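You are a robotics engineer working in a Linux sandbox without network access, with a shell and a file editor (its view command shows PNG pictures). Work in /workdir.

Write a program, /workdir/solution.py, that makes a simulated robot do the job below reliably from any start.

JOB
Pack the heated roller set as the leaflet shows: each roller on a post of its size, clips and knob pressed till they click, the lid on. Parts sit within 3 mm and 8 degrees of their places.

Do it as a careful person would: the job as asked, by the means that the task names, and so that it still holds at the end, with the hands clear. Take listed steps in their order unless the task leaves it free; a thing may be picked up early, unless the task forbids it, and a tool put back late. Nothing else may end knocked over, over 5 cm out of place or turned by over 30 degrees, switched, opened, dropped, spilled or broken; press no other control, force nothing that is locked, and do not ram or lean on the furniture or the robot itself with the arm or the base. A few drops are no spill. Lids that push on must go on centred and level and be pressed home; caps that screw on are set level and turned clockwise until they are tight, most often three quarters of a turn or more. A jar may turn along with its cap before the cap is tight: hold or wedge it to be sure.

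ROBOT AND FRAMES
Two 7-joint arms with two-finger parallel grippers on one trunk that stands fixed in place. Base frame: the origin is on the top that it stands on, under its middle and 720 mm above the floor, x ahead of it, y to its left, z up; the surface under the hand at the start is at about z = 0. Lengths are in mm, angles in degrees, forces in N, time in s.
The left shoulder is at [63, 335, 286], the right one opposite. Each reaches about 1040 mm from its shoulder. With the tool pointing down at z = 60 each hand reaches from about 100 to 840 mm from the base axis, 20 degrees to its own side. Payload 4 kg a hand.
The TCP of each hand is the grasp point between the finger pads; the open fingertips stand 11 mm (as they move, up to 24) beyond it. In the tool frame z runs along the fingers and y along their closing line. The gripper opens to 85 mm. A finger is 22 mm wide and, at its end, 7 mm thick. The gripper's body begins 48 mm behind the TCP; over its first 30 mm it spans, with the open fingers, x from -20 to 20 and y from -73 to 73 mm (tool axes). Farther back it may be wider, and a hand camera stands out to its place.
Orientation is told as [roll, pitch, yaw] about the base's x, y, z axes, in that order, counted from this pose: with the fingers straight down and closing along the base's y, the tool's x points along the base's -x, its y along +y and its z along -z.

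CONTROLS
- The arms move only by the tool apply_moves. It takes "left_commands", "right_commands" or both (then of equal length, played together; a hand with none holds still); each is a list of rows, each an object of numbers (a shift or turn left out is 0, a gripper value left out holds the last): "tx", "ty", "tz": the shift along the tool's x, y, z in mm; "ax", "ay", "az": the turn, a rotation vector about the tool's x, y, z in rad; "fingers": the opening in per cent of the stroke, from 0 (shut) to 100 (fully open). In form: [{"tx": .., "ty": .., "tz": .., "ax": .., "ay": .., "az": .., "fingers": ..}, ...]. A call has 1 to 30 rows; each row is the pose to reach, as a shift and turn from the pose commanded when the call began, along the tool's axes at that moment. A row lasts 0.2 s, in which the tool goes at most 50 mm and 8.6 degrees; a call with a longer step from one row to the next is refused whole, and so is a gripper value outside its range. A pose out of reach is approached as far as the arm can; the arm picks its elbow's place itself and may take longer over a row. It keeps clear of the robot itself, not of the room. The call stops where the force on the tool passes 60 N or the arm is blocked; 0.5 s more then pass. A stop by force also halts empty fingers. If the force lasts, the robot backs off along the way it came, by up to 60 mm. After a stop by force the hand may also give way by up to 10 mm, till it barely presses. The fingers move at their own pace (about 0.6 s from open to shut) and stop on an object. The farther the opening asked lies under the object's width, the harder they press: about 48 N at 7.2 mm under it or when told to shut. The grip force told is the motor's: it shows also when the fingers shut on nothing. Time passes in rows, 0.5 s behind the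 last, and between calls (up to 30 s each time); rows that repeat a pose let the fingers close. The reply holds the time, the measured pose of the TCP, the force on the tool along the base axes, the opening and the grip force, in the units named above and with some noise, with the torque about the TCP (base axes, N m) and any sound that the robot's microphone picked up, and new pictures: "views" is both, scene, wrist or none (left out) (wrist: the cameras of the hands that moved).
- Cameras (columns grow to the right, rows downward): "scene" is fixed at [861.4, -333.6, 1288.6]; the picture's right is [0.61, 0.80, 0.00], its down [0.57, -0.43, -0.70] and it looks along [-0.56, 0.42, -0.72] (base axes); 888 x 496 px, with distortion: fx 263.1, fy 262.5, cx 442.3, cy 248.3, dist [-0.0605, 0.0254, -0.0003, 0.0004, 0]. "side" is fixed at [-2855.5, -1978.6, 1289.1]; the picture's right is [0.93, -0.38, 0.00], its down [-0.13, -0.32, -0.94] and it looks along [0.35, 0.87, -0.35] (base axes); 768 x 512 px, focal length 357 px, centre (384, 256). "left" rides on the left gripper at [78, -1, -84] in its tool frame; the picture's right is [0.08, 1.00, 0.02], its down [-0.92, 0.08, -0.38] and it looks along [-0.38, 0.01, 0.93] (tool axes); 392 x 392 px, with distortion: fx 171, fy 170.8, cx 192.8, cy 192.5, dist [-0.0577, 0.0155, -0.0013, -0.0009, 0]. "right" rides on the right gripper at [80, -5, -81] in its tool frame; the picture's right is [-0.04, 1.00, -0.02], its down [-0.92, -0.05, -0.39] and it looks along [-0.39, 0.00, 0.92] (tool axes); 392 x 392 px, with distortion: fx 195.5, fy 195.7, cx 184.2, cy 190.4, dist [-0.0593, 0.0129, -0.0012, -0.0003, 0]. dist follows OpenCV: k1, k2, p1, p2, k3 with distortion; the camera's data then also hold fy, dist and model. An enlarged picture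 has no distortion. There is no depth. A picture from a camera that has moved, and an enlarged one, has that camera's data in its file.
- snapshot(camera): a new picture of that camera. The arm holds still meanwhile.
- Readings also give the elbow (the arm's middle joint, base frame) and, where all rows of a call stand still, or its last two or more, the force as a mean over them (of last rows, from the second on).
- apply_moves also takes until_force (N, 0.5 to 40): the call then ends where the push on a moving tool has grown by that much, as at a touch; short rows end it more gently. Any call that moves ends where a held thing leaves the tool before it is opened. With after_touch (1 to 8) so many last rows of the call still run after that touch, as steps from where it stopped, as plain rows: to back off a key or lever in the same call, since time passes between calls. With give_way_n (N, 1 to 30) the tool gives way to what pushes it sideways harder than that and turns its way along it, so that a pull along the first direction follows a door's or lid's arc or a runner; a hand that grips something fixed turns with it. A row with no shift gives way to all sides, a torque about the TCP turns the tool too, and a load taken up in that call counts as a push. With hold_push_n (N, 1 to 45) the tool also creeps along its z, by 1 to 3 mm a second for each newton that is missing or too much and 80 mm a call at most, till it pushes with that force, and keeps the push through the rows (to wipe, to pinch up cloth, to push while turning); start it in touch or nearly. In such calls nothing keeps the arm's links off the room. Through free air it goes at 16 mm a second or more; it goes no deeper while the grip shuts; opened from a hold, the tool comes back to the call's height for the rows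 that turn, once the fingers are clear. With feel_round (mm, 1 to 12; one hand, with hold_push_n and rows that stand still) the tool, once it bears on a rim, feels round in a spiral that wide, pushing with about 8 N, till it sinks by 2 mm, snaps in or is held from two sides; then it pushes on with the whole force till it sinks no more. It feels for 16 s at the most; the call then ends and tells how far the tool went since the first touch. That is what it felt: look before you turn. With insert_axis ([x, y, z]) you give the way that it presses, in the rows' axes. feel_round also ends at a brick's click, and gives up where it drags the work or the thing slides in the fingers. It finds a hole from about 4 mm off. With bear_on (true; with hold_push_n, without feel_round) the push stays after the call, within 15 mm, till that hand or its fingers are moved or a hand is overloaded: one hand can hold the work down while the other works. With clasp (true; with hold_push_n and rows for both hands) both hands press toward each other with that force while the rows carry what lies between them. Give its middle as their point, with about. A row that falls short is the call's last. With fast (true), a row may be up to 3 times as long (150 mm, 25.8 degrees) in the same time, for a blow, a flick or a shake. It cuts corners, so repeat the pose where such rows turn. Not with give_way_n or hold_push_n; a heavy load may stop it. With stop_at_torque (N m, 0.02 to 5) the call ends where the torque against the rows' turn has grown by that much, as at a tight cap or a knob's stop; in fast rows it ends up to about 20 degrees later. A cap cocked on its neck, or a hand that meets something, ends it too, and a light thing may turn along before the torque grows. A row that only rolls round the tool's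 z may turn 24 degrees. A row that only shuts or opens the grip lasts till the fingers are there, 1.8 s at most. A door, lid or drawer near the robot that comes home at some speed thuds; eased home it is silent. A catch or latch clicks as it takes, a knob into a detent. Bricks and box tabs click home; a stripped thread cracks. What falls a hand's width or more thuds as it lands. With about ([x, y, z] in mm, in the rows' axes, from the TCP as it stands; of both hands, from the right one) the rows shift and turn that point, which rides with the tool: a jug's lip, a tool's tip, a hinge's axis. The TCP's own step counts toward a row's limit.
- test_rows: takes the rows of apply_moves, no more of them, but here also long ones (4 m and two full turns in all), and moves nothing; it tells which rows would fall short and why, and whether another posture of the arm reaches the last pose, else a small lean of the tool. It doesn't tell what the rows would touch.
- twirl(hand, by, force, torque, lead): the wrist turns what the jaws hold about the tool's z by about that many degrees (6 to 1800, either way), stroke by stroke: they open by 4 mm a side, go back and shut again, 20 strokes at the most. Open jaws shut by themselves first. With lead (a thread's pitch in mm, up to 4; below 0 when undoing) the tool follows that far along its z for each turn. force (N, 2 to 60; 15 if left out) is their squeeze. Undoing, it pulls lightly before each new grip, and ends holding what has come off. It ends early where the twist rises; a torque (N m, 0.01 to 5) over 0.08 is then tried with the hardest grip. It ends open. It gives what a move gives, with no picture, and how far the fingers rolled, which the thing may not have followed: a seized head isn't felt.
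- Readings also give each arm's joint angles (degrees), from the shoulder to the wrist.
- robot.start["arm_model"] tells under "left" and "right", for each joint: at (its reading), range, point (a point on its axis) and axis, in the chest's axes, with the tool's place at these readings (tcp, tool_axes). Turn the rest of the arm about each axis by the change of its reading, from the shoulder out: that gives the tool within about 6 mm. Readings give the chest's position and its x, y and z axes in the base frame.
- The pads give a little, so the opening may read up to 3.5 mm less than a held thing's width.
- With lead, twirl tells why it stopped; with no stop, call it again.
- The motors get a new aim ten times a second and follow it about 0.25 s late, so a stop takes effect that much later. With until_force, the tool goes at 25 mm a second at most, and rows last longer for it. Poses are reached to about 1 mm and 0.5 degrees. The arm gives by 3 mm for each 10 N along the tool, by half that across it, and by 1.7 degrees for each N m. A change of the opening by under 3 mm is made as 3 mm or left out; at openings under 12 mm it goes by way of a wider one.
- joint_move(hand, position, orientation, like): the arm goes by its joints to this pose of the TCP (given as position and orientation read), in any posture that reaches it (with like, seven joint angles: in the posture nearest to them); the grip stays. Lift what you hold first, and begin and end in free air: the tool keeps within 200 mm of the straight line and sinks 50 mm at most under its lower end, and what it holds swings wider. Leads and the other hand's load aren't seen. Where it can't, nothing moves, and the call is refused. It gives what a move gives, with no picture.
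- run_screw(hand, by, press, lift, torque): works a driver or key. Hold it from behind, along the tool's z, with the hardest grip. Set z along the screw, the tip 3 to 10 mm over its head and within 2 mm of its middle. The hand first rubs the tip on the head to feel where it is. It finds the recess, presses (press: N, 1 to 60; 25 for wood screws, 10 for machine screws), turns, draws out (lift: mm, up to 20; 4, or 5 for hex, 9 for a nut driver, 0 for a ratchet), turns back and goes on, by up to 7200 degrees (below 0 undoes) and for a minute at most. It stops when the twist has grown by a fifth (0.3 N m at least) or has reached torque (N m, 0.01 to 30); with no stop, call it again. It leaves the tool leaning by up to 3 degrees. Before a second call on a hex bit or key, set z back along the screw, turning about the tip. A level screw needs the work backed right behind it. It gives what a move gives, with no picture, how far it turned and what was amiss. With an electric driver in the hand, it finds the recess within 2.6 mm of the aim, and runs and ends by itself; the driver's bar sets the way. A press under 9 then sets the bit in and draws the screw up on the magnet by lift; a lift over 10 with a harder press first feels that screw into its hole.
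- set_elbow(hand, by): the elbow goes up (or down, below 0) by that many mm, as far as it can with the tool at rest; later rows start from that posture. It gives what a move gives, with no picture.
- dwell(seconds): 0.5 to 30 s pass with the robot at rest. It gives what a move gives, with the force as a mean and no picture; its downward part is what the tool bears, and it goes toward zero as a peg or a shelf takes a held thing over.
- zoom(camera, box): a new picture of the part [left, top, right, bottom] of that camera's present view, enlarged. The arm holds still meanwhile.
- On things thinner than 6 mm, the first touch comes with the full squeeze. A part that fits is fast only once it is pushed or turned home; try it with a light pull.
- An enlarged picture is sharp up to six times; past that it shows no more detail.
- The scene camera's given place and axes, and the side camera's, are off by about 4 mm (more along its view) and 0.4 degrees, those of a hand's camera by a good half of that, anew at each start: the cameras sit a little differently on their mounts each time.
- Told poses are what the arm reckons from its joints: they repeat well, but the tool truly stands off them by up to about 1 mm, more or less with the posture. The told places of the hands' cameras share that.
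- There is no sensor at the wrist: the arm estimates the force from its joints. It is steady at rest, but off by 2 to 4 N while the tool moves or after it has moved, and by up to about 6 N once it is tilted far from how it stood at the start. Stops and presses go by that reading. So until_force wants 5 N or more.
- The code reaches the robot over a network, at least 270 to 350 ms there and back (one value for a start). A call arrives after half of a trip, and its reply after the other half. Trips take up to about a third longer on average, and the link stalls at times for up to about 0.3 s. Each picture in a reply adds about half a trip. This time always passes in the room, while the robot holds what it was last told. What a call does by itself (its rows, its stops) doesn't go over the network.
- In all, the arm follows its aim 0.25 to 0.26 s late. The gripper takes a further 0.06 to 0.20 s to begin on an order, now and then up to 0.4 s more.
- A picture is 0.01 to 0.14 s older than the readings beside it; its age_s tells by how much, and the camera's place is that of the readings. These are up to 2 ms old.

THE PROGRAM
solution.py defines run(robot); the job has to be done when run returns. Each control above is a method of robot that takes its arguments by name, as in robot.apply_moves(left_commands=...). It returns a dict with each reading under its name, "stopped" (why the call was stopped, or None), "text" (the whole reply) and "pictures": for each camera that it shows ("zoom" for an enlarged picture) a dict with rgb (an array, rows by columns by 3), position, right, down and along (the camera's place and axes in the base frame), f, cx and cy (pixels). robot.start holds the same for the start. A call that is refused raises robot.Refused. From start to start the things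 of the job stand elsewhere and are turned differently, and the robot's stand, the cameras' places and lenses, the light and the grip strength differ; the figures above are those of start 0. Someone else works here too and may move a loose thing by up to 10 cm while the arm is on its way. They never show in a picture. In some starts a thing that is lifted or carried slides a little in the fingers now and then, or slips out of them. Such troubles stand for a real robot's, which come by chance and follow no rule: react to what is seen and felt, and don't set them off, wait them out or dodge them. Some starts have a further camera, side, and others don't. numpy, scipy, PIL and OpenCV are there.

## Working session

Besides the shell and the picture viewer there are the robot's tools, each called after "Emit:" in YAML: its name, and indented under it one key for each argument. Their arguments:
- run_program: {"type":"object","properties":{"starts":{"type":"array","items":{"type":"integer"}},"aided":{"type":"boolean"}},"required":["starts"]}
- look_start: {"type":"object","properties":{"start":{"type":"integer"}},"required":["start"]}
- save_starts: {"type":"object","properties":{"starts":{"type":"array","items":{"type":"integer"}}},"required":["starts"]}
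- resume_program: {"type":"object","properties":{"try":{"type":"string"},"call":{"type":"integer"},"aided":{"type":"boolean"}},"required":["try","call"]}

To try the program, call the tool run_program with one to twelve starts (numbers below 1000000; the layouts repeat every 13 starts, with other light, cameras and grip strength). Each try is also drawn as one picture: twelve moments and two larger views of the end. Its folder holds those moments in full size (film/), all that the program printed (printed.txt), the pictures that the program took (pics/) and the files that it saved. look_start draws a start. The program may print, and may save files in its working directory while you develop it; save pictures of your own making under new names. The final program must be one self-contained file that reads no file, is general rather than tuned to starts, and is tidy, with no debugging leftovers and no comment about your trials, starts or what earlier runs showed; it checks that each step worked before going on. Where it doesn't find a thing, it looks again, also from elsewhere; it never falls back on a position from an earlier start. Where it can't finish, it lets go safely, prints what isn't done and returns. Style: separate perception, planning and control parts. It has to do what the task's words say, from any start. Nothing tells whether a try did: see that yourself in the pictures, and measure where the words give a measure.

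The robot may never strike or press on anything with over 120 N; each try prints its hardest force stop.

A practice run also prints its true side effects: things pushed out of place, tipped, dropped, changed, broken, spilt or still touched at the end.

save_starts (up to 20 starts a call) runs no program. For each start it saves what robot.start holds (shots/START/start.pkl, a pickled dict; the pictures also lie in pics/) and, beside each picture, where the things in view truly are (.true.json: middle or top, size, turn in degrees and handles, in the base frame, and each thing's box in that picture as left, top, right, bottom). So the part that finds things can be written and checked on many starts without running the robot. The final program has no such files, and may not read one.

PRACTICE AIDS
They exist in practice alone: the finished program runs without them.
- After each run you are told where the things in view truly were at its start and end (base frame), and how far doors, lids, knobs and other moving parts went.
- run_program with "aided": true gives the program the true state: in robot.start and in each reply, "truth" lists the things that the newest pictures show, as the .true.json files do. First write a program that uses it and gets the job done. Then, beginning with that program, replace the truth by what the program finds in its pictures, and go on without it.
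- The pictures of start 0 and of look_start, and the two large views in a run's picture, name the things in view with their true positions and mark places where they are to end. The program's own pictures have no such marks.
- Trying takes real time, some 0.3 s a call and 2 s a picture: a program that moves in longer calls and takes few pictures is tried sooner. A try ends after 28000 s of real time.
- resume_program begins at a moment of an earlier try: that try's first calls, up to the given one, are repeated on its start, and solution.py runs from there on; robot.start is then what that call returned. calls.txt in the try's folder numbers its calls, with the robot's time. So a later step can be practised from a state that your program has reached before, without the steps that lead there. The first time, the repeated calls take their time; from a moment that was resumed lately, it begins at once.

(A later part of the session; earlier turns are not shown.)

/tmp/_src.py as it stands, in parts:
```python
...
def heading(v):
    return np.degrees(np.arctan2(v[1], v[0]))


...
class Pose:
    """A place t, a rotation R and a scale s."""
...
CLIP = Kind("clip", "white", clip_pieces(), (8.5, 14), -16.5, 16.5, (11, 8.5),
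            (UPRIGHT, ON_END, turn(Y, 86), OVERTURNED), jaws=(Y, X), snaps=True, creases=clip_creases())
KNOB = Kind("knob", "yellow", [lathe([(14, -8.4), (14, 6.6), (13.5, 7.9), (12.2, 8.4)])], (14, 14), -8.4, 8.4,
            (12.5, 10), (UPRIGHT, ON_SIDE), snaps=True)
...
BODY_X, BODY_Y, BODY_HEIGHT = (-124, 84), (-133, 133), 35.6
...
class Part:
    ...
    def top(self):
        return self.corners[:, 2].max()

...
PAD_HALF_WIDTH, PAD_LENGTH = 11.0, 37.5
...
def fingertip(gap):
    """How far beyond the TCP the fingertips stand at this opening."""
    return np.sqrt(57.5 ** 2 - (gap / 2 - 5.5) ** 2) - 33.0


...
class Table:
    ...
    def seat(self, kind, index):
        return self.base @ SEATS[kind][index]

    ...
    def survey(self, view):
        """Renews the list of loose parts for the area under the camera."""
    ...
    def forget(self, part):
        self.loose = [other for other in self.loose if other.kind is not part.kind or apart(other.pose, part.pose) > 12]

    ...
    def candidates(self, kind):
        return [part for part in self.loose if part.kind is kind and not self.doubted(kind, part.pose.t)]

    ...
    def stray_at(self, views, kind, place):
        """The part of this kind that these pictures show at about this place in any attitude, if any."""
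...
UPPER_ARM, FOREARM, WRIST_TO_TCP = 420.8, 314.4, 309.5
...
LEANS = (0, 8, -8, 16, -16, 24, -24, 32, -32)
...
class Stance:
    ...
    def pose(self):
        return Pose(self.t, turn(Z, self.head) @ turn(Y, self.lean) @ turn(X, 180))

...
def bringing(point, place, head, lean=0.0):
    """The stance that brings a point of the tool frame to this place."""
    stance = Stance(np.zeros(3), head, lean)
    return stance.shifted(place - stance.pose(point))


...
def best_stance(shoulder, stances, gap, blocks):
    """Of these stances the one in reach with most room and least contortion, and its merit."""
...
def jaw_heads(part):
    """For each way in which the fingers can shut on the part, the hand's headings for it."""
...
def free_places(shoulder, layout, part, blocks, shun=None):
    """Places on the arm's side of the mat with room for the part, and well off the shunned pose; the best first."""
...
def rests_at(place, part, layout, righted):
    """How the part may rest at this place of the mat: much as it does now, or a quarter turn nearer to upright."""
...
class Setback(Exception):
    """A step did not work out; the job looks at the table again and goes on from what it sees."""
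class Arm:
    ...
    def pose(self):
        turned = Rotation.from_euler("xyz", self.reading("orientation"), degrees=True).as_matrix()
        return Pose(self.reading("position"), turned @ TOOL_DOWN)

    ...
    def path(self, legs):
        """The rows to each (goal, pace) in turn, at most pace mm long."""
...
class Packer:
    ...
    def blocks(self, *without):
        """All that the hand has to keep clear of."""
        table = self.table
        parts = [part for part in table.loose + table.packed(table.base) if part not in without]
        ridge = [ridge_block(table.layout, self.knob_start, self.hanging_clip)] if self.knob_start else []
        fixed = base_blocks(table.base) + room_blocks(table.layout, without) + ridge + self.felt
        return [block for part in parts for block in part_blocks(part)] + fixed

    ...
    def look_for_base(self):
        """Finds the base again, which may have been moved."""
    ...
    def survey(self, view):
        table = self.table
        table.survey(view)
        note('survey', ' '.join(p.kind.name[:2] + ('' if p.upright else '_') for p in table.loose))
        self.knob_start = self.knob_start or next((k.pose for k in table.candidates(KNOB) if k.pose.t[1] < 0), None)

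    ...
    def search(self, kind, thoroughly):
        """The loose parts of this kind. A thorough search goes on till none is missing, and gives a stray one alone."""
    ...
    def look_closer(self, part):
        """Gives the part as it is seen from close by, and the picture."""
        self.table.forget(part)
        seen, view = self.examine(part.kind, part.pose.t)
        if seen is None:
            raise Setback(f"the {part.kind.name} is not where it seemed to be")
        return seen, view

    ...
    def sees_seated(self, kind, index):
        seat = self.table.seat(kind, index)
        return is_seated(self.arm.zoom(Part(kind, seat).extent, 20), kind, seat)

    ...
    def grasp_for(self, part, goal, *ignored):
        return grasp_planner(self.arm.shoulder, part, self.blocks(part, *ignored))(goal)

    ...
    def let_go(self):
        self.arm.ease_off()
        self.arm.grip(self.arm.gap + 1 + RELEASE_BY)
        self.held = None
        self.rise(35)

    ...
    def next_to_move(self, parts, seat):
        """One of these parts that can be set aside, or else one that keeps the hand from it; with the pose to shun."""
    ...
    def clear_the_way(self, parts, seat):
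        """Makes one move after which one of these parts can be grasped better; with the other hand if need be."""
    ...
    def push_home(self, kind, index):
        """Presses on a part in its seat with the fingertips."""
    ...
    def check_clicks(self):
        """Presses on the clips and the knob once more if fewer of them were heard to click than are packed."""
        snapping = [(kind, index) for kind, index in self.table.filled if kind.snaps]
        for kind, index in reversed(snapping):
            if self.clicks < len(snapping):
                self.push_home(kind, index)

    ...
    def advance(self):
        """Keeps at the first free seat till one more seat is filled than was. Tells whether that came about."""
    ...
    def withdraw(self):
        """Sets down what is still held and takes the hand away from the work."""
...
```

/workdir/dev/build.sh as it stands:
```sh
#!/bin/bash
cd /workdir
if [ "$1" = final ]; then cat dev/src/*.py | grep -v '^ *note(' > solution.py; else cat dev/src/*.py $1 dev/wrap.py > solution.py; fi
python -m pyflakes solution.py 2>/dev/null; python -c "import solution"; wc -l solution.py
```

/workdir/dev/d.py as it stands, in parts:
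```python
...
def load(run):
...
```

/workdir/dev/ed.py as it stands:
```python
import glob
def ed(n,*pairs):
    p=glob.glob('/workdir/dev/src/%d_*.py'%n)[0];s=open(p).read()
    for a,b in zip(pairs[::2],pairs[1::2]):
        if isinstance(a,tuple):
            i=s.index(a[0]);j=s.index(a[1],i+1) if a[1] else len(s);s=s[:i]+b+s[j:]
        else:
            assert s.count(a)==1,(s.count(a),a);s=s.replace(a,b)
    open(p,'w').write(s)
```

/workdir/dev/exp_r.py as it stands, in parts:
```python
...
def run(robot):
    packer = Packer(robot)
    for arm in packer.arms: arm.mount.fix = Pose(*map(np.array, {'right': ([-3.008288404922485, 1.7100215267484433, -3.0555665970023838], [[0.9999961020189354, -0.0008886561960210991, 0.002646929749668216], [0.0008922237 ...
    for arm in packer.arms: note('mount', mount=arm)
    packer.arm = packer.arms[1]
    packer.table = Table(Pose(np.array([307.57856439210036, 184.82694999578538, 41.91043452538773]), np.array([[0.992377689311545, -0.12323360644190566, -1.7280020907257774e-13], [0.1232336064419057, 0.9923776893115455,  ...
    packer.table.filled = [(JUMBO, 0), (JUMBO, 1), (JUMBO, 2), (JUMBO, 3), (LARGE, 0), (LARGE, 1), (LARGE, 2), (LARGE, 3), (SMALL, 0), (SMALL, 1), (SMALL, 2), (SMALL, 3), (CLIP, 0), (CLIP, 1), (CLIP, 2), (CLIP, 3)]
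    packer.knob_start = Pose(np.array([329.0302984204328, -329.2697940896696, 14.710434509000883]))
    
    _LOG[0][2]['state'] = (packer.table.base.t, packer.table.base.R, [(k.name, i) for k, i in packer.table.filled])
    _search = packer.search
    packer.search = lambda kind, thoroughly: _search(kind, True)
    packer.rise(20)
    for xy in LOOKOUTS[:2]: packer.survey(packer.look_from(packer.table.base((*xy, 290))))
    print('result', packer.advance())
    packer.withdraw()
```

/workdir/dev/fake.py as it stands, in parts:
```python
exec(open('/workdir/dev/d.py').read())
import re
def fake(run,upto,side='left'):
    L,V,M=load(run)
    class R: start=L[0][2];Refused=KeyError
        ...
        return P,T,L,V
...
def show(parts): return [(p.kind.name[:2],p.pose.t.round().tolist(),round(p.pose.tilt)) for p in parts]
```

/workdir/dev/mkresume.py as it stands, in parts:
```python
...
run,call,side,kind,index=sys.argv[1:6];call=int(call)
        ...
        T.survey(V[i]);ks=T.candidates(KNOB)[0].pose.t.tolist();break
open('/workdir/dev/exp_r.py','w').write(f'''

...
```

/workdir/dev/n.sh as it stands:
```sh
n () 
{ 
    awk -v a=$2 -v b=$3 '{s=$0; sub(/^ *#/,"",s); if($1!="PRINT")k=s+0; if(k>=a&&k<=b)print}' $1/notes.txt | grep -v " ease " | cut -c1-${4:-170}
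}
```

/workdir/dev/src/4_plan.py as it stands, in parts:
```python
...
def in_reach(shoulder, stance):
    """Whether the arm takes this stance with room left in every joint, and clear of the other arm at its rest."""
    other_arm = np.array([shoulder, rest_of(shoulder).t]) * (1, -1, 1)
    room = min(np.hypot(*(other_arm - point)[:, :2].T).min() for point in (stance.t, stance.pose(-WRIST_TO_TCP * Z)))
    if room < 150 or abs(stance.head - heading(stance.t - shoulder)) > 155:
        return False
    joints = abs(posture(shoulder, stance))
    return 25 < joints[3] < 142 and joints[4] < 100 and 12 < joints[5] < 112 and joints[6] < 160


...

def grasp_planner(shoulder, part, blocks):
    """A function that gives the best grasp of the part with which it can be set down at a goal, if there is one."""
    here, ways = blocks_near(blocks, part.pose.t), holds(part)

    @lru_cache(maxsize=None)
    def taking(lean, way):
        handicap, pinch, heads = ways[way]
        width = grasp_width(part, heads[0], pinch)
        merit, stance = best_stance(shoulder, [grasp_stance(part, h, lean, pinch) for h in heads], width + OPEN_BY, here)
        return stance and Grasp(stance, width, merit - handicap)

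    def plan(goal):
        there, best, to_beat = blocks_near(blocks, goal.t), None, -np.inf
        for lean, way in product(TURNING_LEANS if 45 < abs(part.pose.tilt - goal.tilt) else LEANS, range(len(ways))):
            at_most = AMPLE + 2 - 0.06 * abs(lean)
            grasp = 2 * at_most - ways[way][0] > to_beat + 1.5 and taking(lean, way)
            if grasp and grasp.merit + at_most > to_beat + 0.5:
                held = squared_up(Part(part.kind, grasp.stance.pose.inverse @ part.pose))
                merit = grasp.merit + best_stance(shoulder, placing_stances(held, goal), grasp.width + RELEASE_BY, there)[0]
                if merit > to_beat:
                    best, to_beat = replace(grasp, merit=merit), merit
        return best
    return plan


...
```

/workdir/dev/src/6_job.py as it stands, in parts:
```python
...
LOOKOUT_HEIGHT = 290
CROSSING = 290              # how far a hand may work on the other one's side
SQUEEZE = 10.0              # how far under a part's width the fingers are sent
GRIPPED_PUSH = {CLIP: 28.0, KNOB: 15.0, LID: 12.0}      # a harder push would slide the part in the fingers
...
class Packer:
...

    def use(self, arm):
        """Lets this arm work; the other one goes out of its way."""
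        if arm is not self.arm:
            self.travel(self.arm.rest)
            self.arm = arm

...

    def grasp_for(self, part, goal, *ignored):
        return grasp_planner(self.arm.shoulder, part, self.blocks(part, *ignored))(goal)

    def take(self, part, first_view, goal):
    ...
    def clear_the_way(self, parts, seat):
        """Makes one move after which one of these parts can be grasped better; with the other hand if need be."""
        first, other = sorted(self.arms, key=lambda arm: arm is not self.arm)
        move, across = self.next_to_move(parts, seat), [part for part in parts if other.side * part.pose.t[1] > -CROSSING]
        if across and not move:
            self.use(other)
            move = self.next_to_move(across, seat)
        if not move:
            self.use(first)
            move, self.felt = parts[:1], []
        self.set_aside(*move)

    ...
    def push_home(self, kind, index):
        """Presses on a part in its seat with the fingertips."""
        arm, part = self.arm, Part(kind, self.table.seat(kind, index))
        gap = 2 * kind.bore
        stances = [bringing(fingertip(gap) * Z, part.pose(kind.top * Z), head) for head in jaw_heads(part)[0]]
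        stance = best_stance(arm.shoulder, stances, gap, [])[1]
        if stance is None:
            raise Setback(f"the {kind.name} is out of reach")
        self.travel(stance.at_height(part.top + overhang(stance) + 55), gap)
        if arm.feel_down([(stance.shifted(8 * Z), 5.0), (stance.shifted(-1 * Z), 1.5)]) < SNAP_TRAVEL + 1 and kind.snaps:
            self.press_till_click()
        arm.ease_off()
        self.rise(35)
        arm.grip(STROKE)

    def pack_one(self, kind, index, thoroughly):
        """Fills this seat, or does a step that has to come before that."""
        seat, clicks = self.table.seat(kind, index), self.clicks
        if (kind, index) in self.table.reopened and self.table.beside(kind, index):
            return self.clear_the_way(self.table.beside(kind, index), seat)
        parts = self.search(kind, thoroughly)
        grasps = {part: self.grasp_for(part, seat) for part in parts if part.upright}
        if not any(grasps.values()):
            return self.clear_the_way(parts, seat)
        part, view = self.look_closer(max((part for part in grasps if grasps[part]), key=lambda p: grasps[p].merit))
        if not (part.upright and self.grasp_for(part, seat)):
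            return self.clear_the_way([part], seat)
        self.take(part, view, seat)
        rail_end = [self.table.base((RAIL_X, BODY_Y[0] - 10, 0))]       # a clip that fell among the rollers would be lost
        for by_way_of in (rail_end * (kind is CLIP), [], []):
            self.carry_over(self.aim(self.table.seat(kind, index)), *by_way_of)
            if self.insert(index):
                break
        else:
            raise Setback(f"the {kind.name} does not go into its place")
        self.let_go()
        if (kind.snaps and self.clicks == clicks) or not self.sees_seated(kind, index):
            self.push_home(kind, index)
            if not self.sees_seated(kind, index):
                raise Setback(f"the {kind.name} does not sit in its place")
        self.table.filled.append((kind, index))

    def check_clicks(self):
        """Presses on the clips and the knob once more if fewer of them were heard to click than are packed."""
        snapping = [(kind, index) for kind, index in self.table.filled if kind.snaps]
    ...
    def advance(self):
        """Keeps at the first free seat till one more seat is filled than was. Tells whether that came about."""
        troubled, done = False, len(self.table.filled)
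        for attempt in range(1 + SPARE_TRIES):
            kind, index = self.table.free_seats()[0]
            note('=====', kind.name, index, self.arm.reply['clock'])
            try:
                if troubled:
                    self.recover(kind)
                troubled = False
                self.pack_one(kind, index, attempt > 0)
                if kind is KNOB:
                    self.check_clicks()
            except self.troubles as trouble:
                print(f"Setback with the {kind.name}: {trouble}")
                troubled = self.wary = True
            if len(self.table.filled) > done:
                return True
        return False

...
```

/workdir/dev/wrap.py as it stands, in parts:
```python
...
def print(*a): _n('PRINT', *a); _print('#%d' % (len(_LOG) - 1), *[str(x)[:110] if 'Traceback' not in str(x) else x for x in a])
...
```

```bash
cd /workdir/dev; cat src/5_arm.py; cd ../runs; grep -A14 "===== clip 0" 030_start28/notes.txt | cut -c1-150 | grep -v felt
```

```text
# ======================================================================================
# Control
# ======================================================================================

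TOUCH = 8.0         # the push that counts as a touch


class Setback(Exception):
    """A step did not work out; the job looks at the table again and goes on from what it sees."""


class Arm:
    """One arm with its gripper and its camera."""

    def __init__(self, robot, name):
        self.robot, self.name, self.reply = robot, name, robot.start
        self.side = 1 if name == "left" else -1
        chest = np.array(robot.start["chest position"])
        self.shoulder = chest + robot.start["arm_model"][name]["point"][1]
        self.rest = rest_of(self.shoulder)
        self.lens = robot.start["pictures"].get(name) or robot.snapshot(camera=name)["pictures"][name]
        self.mount = Mount(self.pose.inverse @ camera_pose(self.lens))
        self.aim = self.pose        # the pose last commanded, which rows count from
        self.free_push = 0.0        # what the push read when the hand last hung free
        self.clicks = 0             # how often it heard a part click home, less how often one came off

    # ---- readings ----

    def reading(self, what):
        return np.array(self.reply[f"{self.name}_{what}"], float)

    @property
    def pose(self):
        turned = Rotation.from_euler("xyz", self.reading("orientation"), degrees=True).as_matrix()
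        return Pose(self.reading("position"), turned @ TOOL_DOWN)

    @property
    def stance(self):
        pose = self.pose
        bearing = heading(pose.t - self.shoulder)
        head = bearing + wrap(pose.yaw + 180 - bearing)
        fingers = turn(Z, -head) @ pose.R[:, 2]
        return Stance(pose.t, head, heading((-fingers[2], -fingers[0])))

    @property
    def gap(self):
        return float(self.reading("finger_gap"))

    @property
    def push(self):
        return self.reading("contact_force")[2] - self.free_push

    @property
    def gripping(self):
        return self.reading("grasp_force") > 6 and self.gap > 3

    # ---- pictures ----

    def eye_at(self, place, head=0.0):
        """The stance that puts the camera at this place, or as near to it and leaning as little as the arm allows."""
        easier = X if np.linalg.norm(place - self.shoulder) < 550 else unit((self.shoulder - place) * (1, 1, 0))
        stances = [bringing(self.mount.told.t, place + off * easier, head, lean)
                   for off in range(0, 200, 30) for lean in (0, 8, 16)]
        return next((stance for stance in stances if in_reach(self.shoulder, stance)), stances[0])

    def framing(self, tool):
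        """A view whose geometry, though not its picture, is the camera's at this tool pose."""
        camera = tool @ self.mount.told
        right, down, along = camera.R.T
        return View({**self.lens, "position": camera.t, "right": right, "down": down, "along": along}, self.mount, self.gap)

    def foresight(self, depth):
        """How far ahead the camera sees at that depth under it, with the fingers pointing down."""
        view = self.framing(self.rest.pose)
        return (view.on_level((view.centre[0], 0), view.camera.t[2] - depth)[0] - view.camera.t)[0]

    def snapshot(self):
        return View(self.robot.snapshot(camera=self.name)["pictures"][self.name], self.mount, self.gap)

    def zoom(self, points, margin):
        """An enlarged picture that holds these points with a margin (mm) round them."""
        view = self.framing(self.pose)
        pixels, full = view.project(points), view.size.min()
        side = np.clip(np.ptp(pixels, axis=0).max() + 2 * margin / view.mm_per_pixel(points.mean(0)), full / 6, full)
        corner = np.clip((pixels.min(0) + pixels.max(0) - side) / 2, 0, view.size - side)
        reply = self.robot.zoom(camera=self.name, box=[float(v) for v in np.r_[corner, corner + side]])
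        return View(reply["pictures"]["zoom"], self.mount, self.gap)

    # ---- moves ----

    def send(self, poses, gap=None, **options):
        """Plays rows, each a pose relative to the aim. Gives why the call was stopped, if it was."""
        rows = [dict(zip(("tx", "ty", "tz", "ax", "ay", "az"), np.r_[step.t, np.radians(step.rotation)].tolist()))
                for step in poses]
        if gap is not None:
            rows = [{**row, "fingers": float(np.clip(100 * gap / STROKE, 0, 100))} for row in rows]
        self.reply = self.robot.apply_moves(**{f"{self.name}_commands": rows}, **options)
        heard = str(self.reply.get("heard"))
        self.clicks += heard.count("snap") + heard.count("click") - heard.count("pop")
        self.aim = self.aim @ poses[-1]
        off = self.aim.inverse @ self.pose
        if not self.reply["stopped"] and np.linalg.norm(off.t) < 2 and np.linalg.norm(off.rotation) < 1.5:
            self.aim = self.aim.nudged(0.25 * np.r_[off.t, off.rotation], self.aim.R)
        elif self.reply["stopped"] or self.push < TOUCH:
            self.aim = self.pose
        return self.reply["stopped"]

    def follow(self, path, gap=None, **options):
        """Runs through these stances, one a row. Gives why it was stopped, if it was."""
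        for first in range(0, len(path), 30):
            stopped = self.send([self.aim.inverse @ stance.pose for stance in path[first:first + 30]], gap, **options)
            if stopped:
                return stopped
            if "out of reach" in self.reply["text"]:
                raise Setback(f"the {self.name} hand fell short of its aim")
        return None

    def path(self, legs):
        """The rows to each (goal, pace) in turn, at most pace mm long."""
        at, path = self.stance, []
        for goal, pace in legs:
            turning = np.hypot(goal.head - at.head, goal.lean - at.lean)
            tenths = np.diff([at.toward(goal, share, self.shoulder).t for share in np.linspace(0, 1, 11)], axis=0)
            rows = int(max(10 * np.linalg.norm(tenths, axis=1).max() / pace, turning / 7.5)) + 1
            path += [at.toward(goal, (i + 1) / rows, self.shoulder) for i in range(rows)]
            at = goal
        return path

    def move(self, *waypoints, gap=None, pace=32.0):
        """Goes through free air by way of the waypoints."""
        for goals in (waypoints, waypoints[-1:]):
            stopped = self.follow(self.path([(goal, pace) for goal in goals]), gap)
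            if stopped or np.linalg.norm(self.reading("contact_force")) > 15:
                raise Setback(stopped or f"the {self.name} hand met something")
            if np.linalg.norm(self.pose.t - waypoints[-1].t) < 3:
                self.free_push = self.reading("contact_force")[2]
                return
        raise Setback(f"the {self.name} hand did not arrive")

    def feel_down(self, legs, force=TOUCH):
        """Goes along the (goal, pace) legs till the push grows by force. Gives how far above the end it stopped."""
        self.follow(self.path(legs), until_force=force)
        note('felt', self.pose.t - legs[-1][0].t, self.reading('contact_force'))
        return self.pose.t[2] - legs[-1][0].t[2]

    def press(self, force, rows, **options):
        """Pushes straight down with that force for so many rows. The push stays. Gives why it was stopped, if it was."""
        return self.send([Pose()] * rows, hold_push_n=force, insert_axis=(-self.pose.R[2]).tolist(), **options)

    def ease_off(self):
        """Draws back till the hand no longer pushes down."""
        for _ in range(6):
            if self.push < 4:
                break
            self.send([Pose(share * 0.4 * self.push * self.pose.R[2]) for share in (0.5, 1)])
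            note('ease', self.push, self.pose.t)
            self.aim = self.pose

    def grip(self, gap):
        self.send([Pose()], gap)

    def unfold(self, stance):
        """Goes to the stance by the joints, into the posture with the elbow up."""
        angles = Rotation.from_matrix(stance.pose.R @ TOOL_DOWN).as_euler("xyz", degrees=True)
        self.reply = self.robot.joint_move(hand=self.name, position=stance.t.tolist(), orientation=angles.tolist(),
                                           like=posture(self.shoulder, stance).tolist())
        self.aim = self.pose if self.reply["stopped"] else stance.pose

    def keep_posture(self):
        """Rows let the posture drift toward the joints' ends; this takes it back. The hand has to be high up."""
        if abs(self.reading("joint angles") - posture(self.shoulder, self.stance)).max() > 20:
            note('drift', self.reading("joint angles"))
            with suppress(self.robot.Refused):
                self.unfold(self.stance)
#245 ===== clip 0 440.6
#248 survey kn cl cl cl cl li
#252 take clip [ 278.26 -121.31   22.31] [-0.05  0.06 -0.8 ] 19.374 0.0 0.917 grasp 19.328 24 9.786
#255 gripped 0.1 35.2 [1.5 1.9 0. ]
#257 held [-0.38 -0.5  -0.9 ] [ 0.22 -0.02 -0.54] 0.913
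#258 base [-0.18 -0.35  0.58] -0.435 0.983
#260 held [-0.09 -0.35 -0.15] [ 0.04  0.24 -0.02] 0.913
#260 place 6.386 24.231 [193.63 269.22  64.75]
   #262 477s heard: snap
#263 ease 11.5 [201.9 270.2  95.3]
#264 ease 4.3 [201.9 270.2  95.3]
#265 ease 1.5 [201.9 270.2  95.3]
```

```bash
cd /workdir/runs; python - <<'E'
import glob,re,numpy as np
seen={}
for f in sorted(glob.glob('*/notes.txt')):
    for l in open(f):
        m=re.search(r'cal left \[(.*?)\] (\S+)',l)
        if m:
            t=np.array(m[1].split(),float);a=np.radians(float(m[2]));s=int(f.split('start')[1].split('/')[0])
            R=np.array([[np.cos(a),-np.sin(a)],[np.sin(a),np.cos(a)]])
            c=t[:2]+R@(-103,97);sm=t[:2]+R@(-49,84)
            seen[s]=(t.round(),round(float(m[2]),1),round(np.hypot(*(c-(63,335)))),round(np.hypot(*(sm-(63,335)))))
for s in sorted(seen,key=lambda s:(s%13,s)): print(s%13,s,*seen[s])
E
python - <<'E'
import json,glob,os
rows=[]
for d in glob.glob('/workdir/shots/*'):
    s=int(os.path.basename(d));f=glob.glob(d+'/pics/*scene*.true.json')
    j=json.load(open(f[0]));L=j if isinstance(j,list) else j.get('things',j)
    t=[t for t in L if 'lid' in t['name']][0]
    rows.append((s%13,s,[v for k,v in t.items() if k!='name'][:3]))
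for r in sorted(rows): print(*r)
E
```

```text
0 0 [378. 163.  49.] 2.3 223 278
0 26 [377. 162.  48.] 2.0 223 278
1 1 [295. 153.  44.] 0.3 154 207
1 14 [295. 153.  43.] 0.2 154 207
1 27 [295. 153.  43.] 0.3 154 207
2 2 [308. 184.  42.] 7.1 147 200
2 28 [308. 185.  42.] 7.1 146 199
3 3 [309. 179.  38.] 7.5 150 203
4 4 [309. 176.  47.] 3.8 153 207
5 5 [374. 168.  47.] 4.5 215 270
5 31 [373. 169.  46.] 4.6 214 269
6 6 [300. 147.  43.] -0.4 162 215
6 19 [300. 147.  42.] -0.3 162 215
7 7 [322. 172.  42.] 3.4 167 221
8 8 [359. 207.  39.] 8.3 186 241
8 34 [360. 207.  39.] 8.3 187 242
9 9 [391. 125.  41.] -3.0 254 309
10 10 [305. 146.  46.] -0.6 167 221
11 11 [302. 132.  46.] -1.6 173 225
12 38 [304. 132.  43.] -1.9 174 227
0 0 [[472.0, -248.0, 57.0], [230.0, 150.0, 91.0], 92.0]
0 13 [[472.0, -248.0, 57.0], [230.0, 150.0, 91.0], 92.0]
0 2002 [[472.0, -248.0, 57.0], [230.0, 150.0, 91.0], 92.0]
0 999999 [[472.0, -248.0, 57.0], [230.0, 150.0, 91.0], 92.0]
1 1 [[372.0, -250.0, 52.0], [230.0, 150.0, 91.0], 90.0]
1 14 [[372.0, -250.0, 52.0], [230.0, 150.0, 91.0], 90.0]
2 2 [[428.0, -197.0, 51.0], [230.0, 150.0, 91.0], 98.0]
2 15 [[428.0, -197.0, 51.0], [230.0, 150.0, 91.0], 98.0]
3 3 [[435.0, -200.0, 47.0], [230.0, 150.0, 91.0], 98.0]
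3 16 [[435.0, -200.0, 47.0], [230.0, 150.0, 91.0], 98.0]
3 250 [[435.0, -200.0, 47.0], [230.0, 150.0, 91.0], 98.0]
3 7777 [[435.0, -200.0, 47.0], [230.0, 150.0, 91.0], 98.0]
4 4 [[414.0, -229.0, 56.0], [230.0, 150.0, 91.0], 94.0]
4 17 [[414.0, -229.0, 56.0], [230.0, 150.0, 91.0], 94.0]
5 5 [[477.0, -221.0, 56.0], [230.0, 150.0, 91.0], 94.0]
5 18 [[478.0, -221.0, 56.0], [230.0, 150.0, 91.0], 94.0]
5 654321 [[477.0, -221.0, 56.0], [230.0, 150.0, 91.0], 94.0]
6 6 [[370.0, -249.0, 51.0], [230.0, 150.0, 91.0], 90.0]
6 19 [[370.0, -249.0, 51.0], [230.0, 150.0, 91.0], 90.0]
7 7 [[423.0, -232.0, 51.0], [230.0, 150.0, 91.0], 93.0]
7 31415 [[423.0, -232.0, 51.0], [230.0, 150.0, 91.0], 93.0]
7 88888 [[423.0, -232.0, 51.0], [230.0, 150.0, 91.0], 93.0]
7 400004 [[423.0, -232.0, 51.0], [230.0, 150.0, 91.0], 93.0]
8 8 [[490.0, -176.0, 48.0], [230.0, 150.0, 91.0], 98.0]
8 5000 [[490.0, -176.0, 48.0], [230.0, 150.0, 91.0], 98.0]
8 123456 [[490.0, -176.0, 48.0], [230.0, 150.0, 91.0], 98.0]
9 9 [[442.0, -264.0, 51.0], [230.0, 150.0, 91.0], 87.0]
10 10 [[377.0, -255.0, 55.0], [230.0, 150.0, 91.0], 87.0]
10 101 [[377.0, -255.0, 55.0], [230.0, 150.0, 91.0], 87.0]
11 11 [[367.0, -277.0, 55.0], [230.0, 150.0, 91.0], 87.0]
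11 271828 [[367.0, -277.0, 55.0], [230.0, 150.0, 91.0], 87.0]
11 900001 [[367.0, -278.0, 55.0], [230.0, 150.0, 91.0], 87.0]
12 12 [[364.0, -265.0, 52.0], [230.0, 150.0, 91.0], 88.0]
12 1000 [[364.0, -265.0, 52.0], [230.0, 150.0, 91.0], 88.0]
12 30003 [[364.0, -265.0, 52.0], [230.0, 150.0, 91.0], 88.0]
12 500005 [[364.0, -265.0, 52.0], [230.0, 150.0, 91.0], 88.0]
```

```bash
cd /workdir/dev; cp -r src src_bak6; PYTHONPATH=. python - <<'E'
from ed import ed
ed(4,"""    room = min(np.hypot(*(other_arm - point)[:, :2].T).min() for point in (stance.t, stance.pose(-WRIST_TO_TCP * Z)))
    if room < 150 or abs(stance.head - heading(stance.t - shoulder)) > 155:
""","""    fingers, wrist = (np.hypot(*(other_arm - at)[:, :2].T).min() for at in (stance.t, stance.pose(-WRIST_TO_TCP * Z)))
    if fingers < 110 or wrist < 150 or abs(stance.head - heading(stance.t - shoulder)) > 155:
""")
ed(6,'''    def use(self, arm):
''','''    def arms_in_turn(self):
        return sorted(self.arms, key=lambda arm: arm is not self.arm)

    def use(self, arm):
''',
'''    def grasp_for(self, part, goal, *ignored):
        return grasp_planner(self.arm.shoulder, part, self.blocks(part, *ignored))(goal)
''','''    def grasp_for(self, part, goal, *ignored, arm=None):
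        return grasp_planner((arm or self.arm).shoulder, part, self.blocks(part, *ignored))(goal)

    def choose(self, parts, seat):
        """The part that is easiest to bring straight to the seat, if any can be; with the other hand if need be."""
        for arm in self.arms_in_turn():
            standing = [part for part in parts if part.upright and (arm is self.arm or arm.may_cross_to(part.pose.t))]
            grasps = {part: self.grasp_for(part, seat, arm=arm) for part in standing}
            if any(grasps.values()):
                self.use(arm)
                return max(filter(grasps.get, grasps), key=lambda part: grasps[part].merit)
        return None
''',
'''        first, other = sorted(self.arms, key=lambda arm: arm is not self.arm)
        move, across = self.next_to_move(parts, seat), [part for part in parts if other.side * part.pose.t[1] > -CROSSING]
''','''        first, other = self.arms_in_turn()
        move, across = self.next_to_move(parts, seat), [part for part in parts if other.may_cross_to(part.pose.t)]
''',
'''        grasps = {part: self.grasp_for(part, seat) for part in parts if part.upright}
        if not any(grasps.values()):
            return self.clear_the_way(parts, seat)
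        part, view = self.look_closer(max((part for part in grasps if grasps[part]), key=lambda p: grasps[p].merit))
''','''        part = self.choose(parts, seat)
        if part is None:
            return self.clear_the_way(parts, seat)
        part, view = self.look_closer(part)
''',
'''        arm, part = self.arm, Part(kind, self.table.seat(kind, index))
        gap = 2 * kind.bore
        stances = [bringing(fingertip(gap) * Z, part.pose(kind.top * Z), head) for head in jaw_heads(part)[0]]
        stance = best_stance(arm.shoulder, stances, gap, [])[1]
        if stance is None:
            raise Setback(f"the {kind.name} is out of reach")
''','''        part, gap = Part(kind, self.table.seat(kind, index)), 2 * kind.bore
        for arm in self.arms_in_turn():
            stance = best_stance(arm.shoulder, pressing_stances(part, gap), gap, [])[1]
            if stance:
                break
        else:
            raise Setback(f"the {kind.name} is out of reach")
        self.use(arm)
''',
'''        self.table.filled.append((kind, index))
''','''        self.table.filled.append((kind, index))
        if kind is KNOB:
            self.check_clicks()
''',
'''                if kind is KNOB:
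                    self.check_clicks()
''','',
'''CROSSING = 290              # how far a hand may work on the other one's side
''','')
ed(5,'''TOUCH = 8.0         # the push that counts as a touch
''','''TOUCH = 8.0         # the push that counts as a touch
CROSSING = 290      # how far a hand may work on the other one's side
''','''    # ---- readings ----
''','''    def may_cross_to(self, place):
        return self.side * place[1] > -CROSSING

    # ---- readings ----
''')
ed(4,'''def grasp_planner(shoulder''','''def pressing_stances(part, gap):
    """The stances that set the fingertips, or their lower edge if the hand leans, on the middle of the part's top."""
    return [bringing(np.array([PAD_HALF_WIDTH * np.sign(lean), 0, fingertip(gap)]), part.pose(part.kind.top * Z), head, lean)
            for head in jaw_heads(part)[0] for lean in LEANS[:5]]


def grasp_planner(shoulder''')
E
./build.sh; grep -n "pressed" ../runs/0[0-3]*/notes.txt | grep -v 035_ | head -20 | cut -c1-130
```

```text
2173 solution.py
../runs/012_start1/notes.txt:178:#257 pressed 25 1 [189.9 251.2  96.1] [-2.7 -6.4 25.4]
../runs/012_start1/notes.txt:196:#279 pressed 25 2 [193.4 206.9  96. ] [ 0.3 -5.3 25. ]
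../runs/012_start1/notes.txt:231:#327 pressed 25 3 [190.9 162.5  96.2] [-2.5 -8.5 25.8]
../runs/012_start1/notes.txt:248:#348 pressed 25 4 [197.7 118.2  94.7] [-2.6 -8.9 25.8]
../runs/012_start1/notes.txt:271:#383 pressed 25 4 [196.4  55.6  75.7] [-1.7 -4.6 23.9]
../runs/012_start1/notes.txt:273:#384 pressed 35 5 [196.7  55.4  74.1] [-3.8 -7.9 34.5]
../runs/012_start11/notes.txt:196:#279 pressed 25 0 [202.9 233.6 100.5] [-1.2 -4.6 24.8]
../runs/012_start11/notes.txt:198:#280 pressed 35 1 [202.8 233.5  99.6] [ -2.1 -11.9  35.2]
../runs/012_start11/notes.txt:215:#302 pressed 25 1 [204.1 189.5  99.5] [-0.5 -6.6 25.4]
../runs/012_start11/notes.txt:217:#303 pressed 35 2 [204.  189.1  98.6] [ -3.6 -10.8  36.1]
../runs/012_start11/notes.txt:233:#324 pressed 25 2 [205.4 145.4  99.5] [-1.4 -5.8 25.3]
../runs/012_start11/notes.txt:235:#325 pressed 35 3 [205.2 144.9  98.5] [-3.4 -8.2 34.3]
../runs/012_start11/notes.txt:251:#346 pressed 25 3 [204.3 101.2  99.1] [-0.8 -6.9 26.3]
../runs/012_start11/notes.txt:253:#347 pressed 35 4 [204.5 100.6  97.9] [-1.6 -8.4 35.3]
../runs/012_start11/notes.txt:277:#383 pressed 25 4 [202.   37.9  78.1] [-2.2 -2.  24.3]
../runs/012_start11/notes.txt:279:#384 pressed 35 4 [202.6  38.   72. ] [-0.4  0.2  2.8]
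../runs/012_start11/notes.txt:281:#385 pressed 45 4 [202.9  37.9  71.9] [-1.1  0.2  5.6]
../runs/012_start11/notes.txt:294:#393 pressed 25 4 [205.3  35.4  80.3] [-0.2 -2.9 24.3]
../runs/012_start11/notes.txt:296:#394 pressed 35 4 [208.4  37.2  71. ] [ 1.7 -2.7 23.7]
../runs/012_start11/notes.txt:298:#395 pressed 45 4 [209.3  37.   71.6] [ 0.8 -0.2  3.6]
```

```bash
cd /workdir/runs; grep -c "pressed" 0[0-3]*/notes.txt | grep -v ":0"; grep -n "^#26[0-3] " 030_start28/notes.txt | cut -c1-150; cd ../dev; python mkresume.py 030_start28 261 right CLIP 0 | tail -2; python - <<'E'
s=open('/workdir/dev/exp_r.py').read()
i=s.index('    _search = packer')
s=s[:i]+'''    packer.let_go()
    packer.look_for_base()
    packer.push_home(CLIP, 0)
    print('clicks', packer.clicks, packer.arm.stance, packer.sees_seated(CLIP, 0))
    packer.push_home(CLIP, 0)
    print('clicks', packer.clicks, packer.arm.stance, packer.sees_seated(CLIP, 0))
    packer.table.filled.append((CLIP, 0))
    _gf = packer.grasp_for
    packer.grasp_for = lambda part, goal, *ig, arm=None: _gf(part, goal, *ig, arm=arm) if (arm or packer.arm).name == 'left' else None
    print('result', packer.advance(), packer.arm.name)
    packer.withdraw()
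'''
open('/workdir/dev/exp_r.py','w').write(s)
E
./build.sh dev/exp_r.py; grep -n "^26[0-3][ .:]" ../runs/030_start28/calls.txt | cut -c1-200
```

```text
012_start1/notes.txt:6
012_start11/notes.txt:19
012_start6/notes.txt:9
012_start7/notes.txt:6
013_start11/notes.txt:10
013_start3/notes.txt:5
013_start4/notes.txt:5
013_start7/notes.txt:5
014_start0/notes.txt:1
014_start5/notes.txt:3
014_start8/notes.txt:4
016_start10/notes.txt:4
016_start19/notes.txt:1
016_start9/notes.txt:1
022_start1/notes.txt:2
022_start3/notes.txt:1
022_start6/notes.txt:1
022_start9/notes.txt:1
030_start26/notes.txt:1
030_start27/notes.txt:2
030_start28/notes.txt:2
030_start31/notes.txt:4
030_start34/notes.txt:1
030_start38/notes.txt:1
031_start38/notes.txt:2
035_start28/notes.txt:90
178:#260 held [-0.09 -0.35 -0.15] [ 0.04  0.24 -0.02] 0.913
179:#260 place 6.386 24.231 [193.63 269.22  64.75]
180:#261 felt [-0.16  0.5   1.23] [0.5 2.8 1. ]
182:#263 ease 11.5 [201.9 270.2  95.3]
2197 solution.py
260:260 471.2 s zoom
261:261 474.6 s apply_moves
262:262 476.6 s apply_moves
263:263 477.8 s apply_moves
```

```bash
cd /workdir/dev; sed -i 's/^    packer.let_go()/    packer.arm.feel_down([(packer.arm.stance.shifted(-(ENTRY_HEIGHT[CLIP]+7.2-5)*Z), 1.0)], 5)\n    packer.let_go()/' exp_r.py; ./build.sh dev/exp_r.py
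```

```text
2198 solution.py
```

Emit:
resume_program:
  try: "030_start28"
  call: 261
  aided: true

```text
start 28: the program ran to its end; ended at 678 s after 94 calls; force stops 0; side effects: none; picture: runs/036_start28/film.png
truly, at the start (base frame, mm): jumbo heated roller middle [217.0, 439.0, 35.0], turned 169.0 degrees; jumbo heated roller middle [297.0, 357.0, 35.0], turned -168.0 degrees; jumbo heated roller middle [320.0, 465.0, 35.0], turned 168.0 degrees; jumbo heated roller middle [374.0, 475.0, 35.0], turned 32.0 degrees; large heated roller middle [218.0, 345.0, 35.0], turned -12.0 degrees; large heated roller middle [268.0, 440.0, 35.0], turned 163.0 degrees; large heated roller middle [353.0, 353.0, 35.0], turned 125.0 degrees; large heated roller middle [396.0, 345.0, 35.0], turned 154.0 degrees; small heated roller middle [200.0, 398.0, 35.0], turned 42.0 degrees; small heated roller middle [299.0, 413.0, 35.0], turned -164.0 degrees; small heated roller middle [335.0, 421.0, 35.0], turned -151.0 degrees; small heated roller middle [384.0, 407.0, 35.0], turned 143.0 degrees; roller set lid middle [428.0, -197.0, 51.0], turned 98.0 degrees; butterfly clip middle [278.0, -122.0, 22.0], turned 109.0 degrees; butterfly clip middle [309.0, -164.0, 26.0], turned 97.0 degrees; butterfly clip middle [300.0, -216.0, 22.0], turned 103.0 degrees
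truly, at the end (base frame, mm): jumbo heated roller middle [342.0, 274.0, 71.0], turned 110.0 degrees; jumbo heated roller middle [349.0, 218.0, 71.0], turned 162.0 degrees; jumbo heated roller middle [356.0, 162.0, 71.0], turned 159.0 degrees; jumbo heated roller middle [363.0, 106.0, 71.0], turned 31.0 degrees; large heated roller middle [293.0, 267.0, 71.0], turned -13.0 degrees; large heated roller middle [299.0, 212.0, 71.0], turned 160.0 degrees; large heated roller middle [306.0, 156.0, 71.0], turned 161.0 degrees; large heated roller middle [313.0, 100.0, 71.0], turned 157.0 degrees; small heated roller middle [249.0, 262.0, 71.0], turned 52.0 degrees; small heated roller middle [269.0, 96.0, 71.0], turned -160.0 degrees; small heated roller middle [262.0, 151.0, 71.0], turned -152.0 degrees; small heated roller middle [256.0, 207.0, 71.0], turned 145.0 degrees; roller set lid middle [428.0, -197.0, 51.0], turned 98.0 degrees; butterfly clip middle [194.0, 269.0, 64.0], turned 97.0 degrees; butterfly clip middle [199.0, 225.0, 64.0], turned 97.0 degrees; butterfly clip middle [252.0, 7.0, 12.0], turned -96.0 degrees
#20 clicks 1 Stance(t=array([186.8, 268.4, 139.5]), head=np.float64(7.143825300521144), lean=np.float64(8.400224586779597)) True
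#31 clicks 1 Stance(t=array([186.9, 267.8, 140.4]), head=np.float64(7.128180358571626), lean=np.float64(8.10009642030378)) True
#43 Setback with the clip: stopped in row 30 (left hand): the held thing left the tool; the commanded pose is now 
#91 result True left
```

```bash
cd /workdir/runs; . ../dev/n.sh; n 036_start28 0 94 160 | grep -v "drift\|ease"; ls -t | head -3
```

```text
#2 mount
#2 mount
   #3 477s stopped in row 5 (right hand): the force on the tool changed by as much as was asked; the commanded pose now lies on the row's line, as far along as 
#3 felt [ 0.1 -0.1 19.9] [ 1.7  2.3 -0.3]
#9 base [0.88 0.15 0.15] -0.01 0.94
#13 felt [-0.07  0.66  1.01] [ 0.2  2.5 -0.9]
   #14 511s heard: snap
#14 pressed 25 1 [185.3 270.1 103.6] [-3.  -4.8 24.8]
#20 seated? 0.972 0.961
#20 fits? clip [-0.99  1.3  -0.34] 0.0 -0.0 -0.339
PRINT clicks 1 Stance(t=array([186.8, 268.4, 139.5]), head=np.float64(7.143825300521144), lean=np.float64(8.400224586779597)) True
#22 felt [-0.07 -0.04 -0.59] [ 1.3  0.8 -0.2]
#23 pressed 25 1 [186.8 268.2 103.8] [-1.7 -9.9 25.5]
#24 pressed 35 1 [186.8 268.4 103.7] [ -2.4 -11.7  35.2]
#25 pressed 45 1 [186.9 268.7 103.9] [ -3.1 -15.9  44.4]
#31 seated? 0.977 0.956
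#31 fits? clip [-0.94  1.44 -0.06] 0.0 -0.0 -0.065
PRINT clicks 1 Stance(t=array([186.9, 267.8, 140.4]), head=np.float64(7.128180358571626), lean=np.float64(8.10009642030378)) True
#31 ===== clip 1 536.1
#33 survey kn cl cl cl li
#39 take clip [ 300.58 -215.91   21.83] [-0.14 -0.01 -2.2 ] 12.949 0.0 0.94 grasp -167.019 16 9.49 | vs truth [ 0.58  0.09 -0.17] 103.0 0
#41 felt [ 0.27 -0.43  0.46] [-0.5 -1.4  1.6]
#42 gripped 0.1 35.3 [-0.4 -1.3  1.7]
   #43 576s heard: thud | stopped in row 30 (left hand): the held thing left the tool; the commanded pose is now the measured one
PRINT Setback with the clip: stopped in row 30 (left hand): the held thing left the tool; the commanded pose is now the measured one
#43 ===== clip 1 575.5
#46 base [-0.18  0.27  0.29] -0.04 0.93
#48 survey cl_ kn cl li
#63 survey kn cl cl_ cl li
#70 take clip [ 309.87 -163.41   26.6 ] [-0.03 -0.1  -1.52] 7.149 0.0 0.926 grasp 7.146 16 11.409 | vs truth [ 0.87 -0.41  0.6 ] 97.0 0
#72 felt [ 0.1   0.66 -0.01] [-0.3 -1.6  1.9]
#73 gripped 0.1 35.3 [-0.3 -1.7  2.2]
#75 held [-0.11  0.38 -0.14] [ 0.03  0.23 -0.13] 0.943 | vs truth [0.09 0.1  0.27] 97.0 0
#76 base [-0.62  0.25 -0.7 ] 0.042 0.938
#77 felt [-0.52 -0.27 -0.55] [ 1.1 -0.3  3.2]
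#78 held [-0.44 -0.06  0.38] [ 0.01 -0.08 -0.02] 0.789 | vs truth [0.1  0.08 0.04] 97.0 0
#78 place 6.981 16.479 [199.01 225.33  64.25]
   #79 650s stopped in row 12 (left hand): the force on the tool changed by as much as was asked; the commanded pose now lies on the row's line, as far along as
#79 felt [-0.3  -0.49  1.7 ] [ 1.2 -0.9  2.2]
#85 felt [-0.44 -0.45 -0.18] [1.8 0.1 2.3]
#86 pressed 25 1 [193.5 224.3 104.1] [-1.8 -1.3 23.9]
   #87 667s heard: snap
#87 pressed 35 2 [193.4 224.2 103.5] [-2.4 -0.8 32.6]
#91 seated? 0.981 0.717
#91 fits? clip [0.36 0.28 0.11] 0.0 -0.0 0.108
PRINT result True left
036_start28
035_start28
034_start31
```

View /workdir/runs/036_start28/film.png

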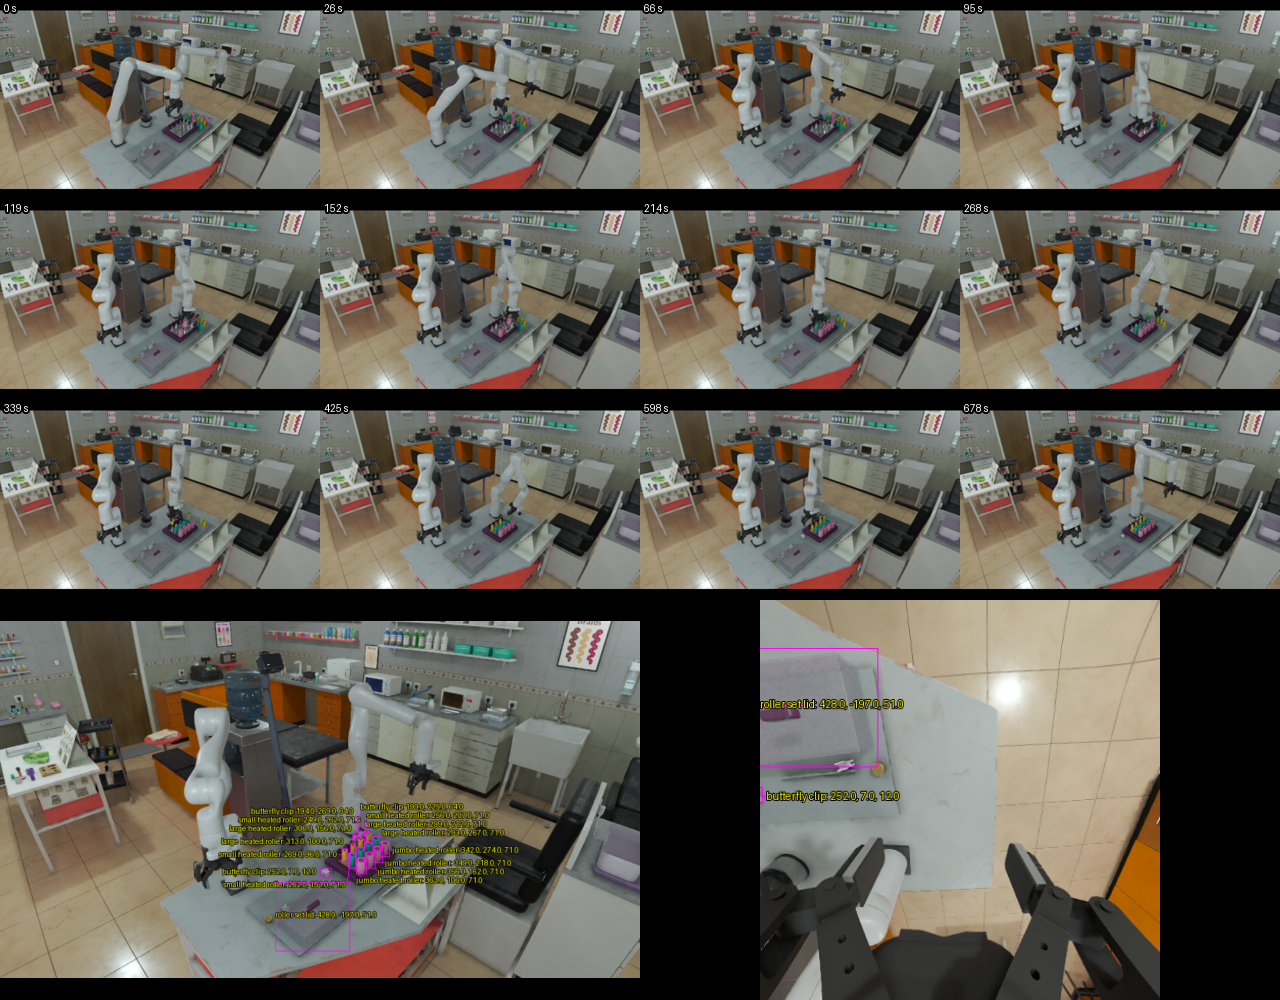

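```bash
cd /workdir/runs; grep "aside\|survey" 035_start28/notes.txt | cut -c1-130; cd ../dev; cat > t19.py <<'E'
exec(open('fake.py').read())
import time
P,T,L,V=fake('035_start28',80,'right')
P.knob_start=Pose(np.array([328.77,-329.96,14.2]))
for j in (8,10,66,74): T.survey(V[j])
k=T.candidates(KNOB)[0];T.forget(k);print(show(T.loose),T.loose[0].pose.yaw)
p=T.stray_at([V[j] for j in (76,78,80)],KNOB,k.pose.t)
B=P.blocks(p);pl=free_places(P.arm.shoulder,T.layout,p,B)
for name,m in (('seen',p),('ideal',Part(KNOB,rests_at(T.layout((120,-160,-BODY_HEIGHT)),p,T.layout,False)[0]))):
    pn=grasp_planner(P.arm.shoulder,m,B)
    g=[pn(s) for r in pl for s in rests_at(r,m,T.layout,True)]
    print(name,m.pose.t,[(round(x.stance.head),x.stance.lean,round(x.merit,1)) for x in g if x])
E
timeout 500 python t19.py
```

```text
#5 survey 
#8 survey kn li
#10 survey kn li
#18 aside knob [ 342.22 -250.51   15.96] 178.943 [446.38  40.83  14.71] 180.0
#66 survey kn li
#74 survey kn li
#80 aside knob [446.63  41.52  16.38] 179.215 [443.92  60.68  14.71] 180.0
#128 survey kn li
#136 survey kn li
#142 aside knob [443.62  60.5   16.05] 178.142 [443.92  60.68  14.71] 180.0
#190 survey kn li
#198 survey kn li
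#204 aside knob [444.04  60.84  15.69] 178.126 [443.92  60.68  14.71] 180.0
#252 survey kn li
#260 survey kn li
#266 aside knob [444.94  60.56  15.89] 178.074 [443.92  60.68  14.71] 180.0
#314 survey kn li
#322 survey kn li
#328 aside knob [443.96  61.22  16.04] 179.32 [443.92  60.68  14.71] 180.0
#378 survey kn li
#386 survey kn li
#392 aside knob [444.28  60.75  16.22] 179.408 [443.92  60.68  14.71] 180.0
#441 survey kn li
#449 survey kn li
#455 aside knob [443.77  61.08  15.95] 178.862 [443.92  60.68  14.71] 180.0
#503 survey kn li
#511 survey kn li
#517 aside knob [444.46  61.1   16.05] 178.765 [443.92  60.68  14.71] 180.0
#564 survey kn li
#572 survey kn li
#578 aside knob [444.74  60.97  16.01] 178.972 [443.92  60.68  14.71] 180.0
[('kn', [342.0, -251.0, 15.0], 0), ('li', [476.0, -198.0, 86.0], 0)] 1.4210854715202004e-14
stray knob [446.63  41.52  16.38] [0.01 0.   1.  ] 1.487
socket 0.618 1.0
seen [446.63  41.52  16.38] []
ideal [446.38  40.83  14.71] [(-40, 40, np.float64(-0.1)), (-40, 40, np.float64(2.2)), (-40, 40, np.float64(2.1)), (-40, 40, np.float64(2.1))]
```

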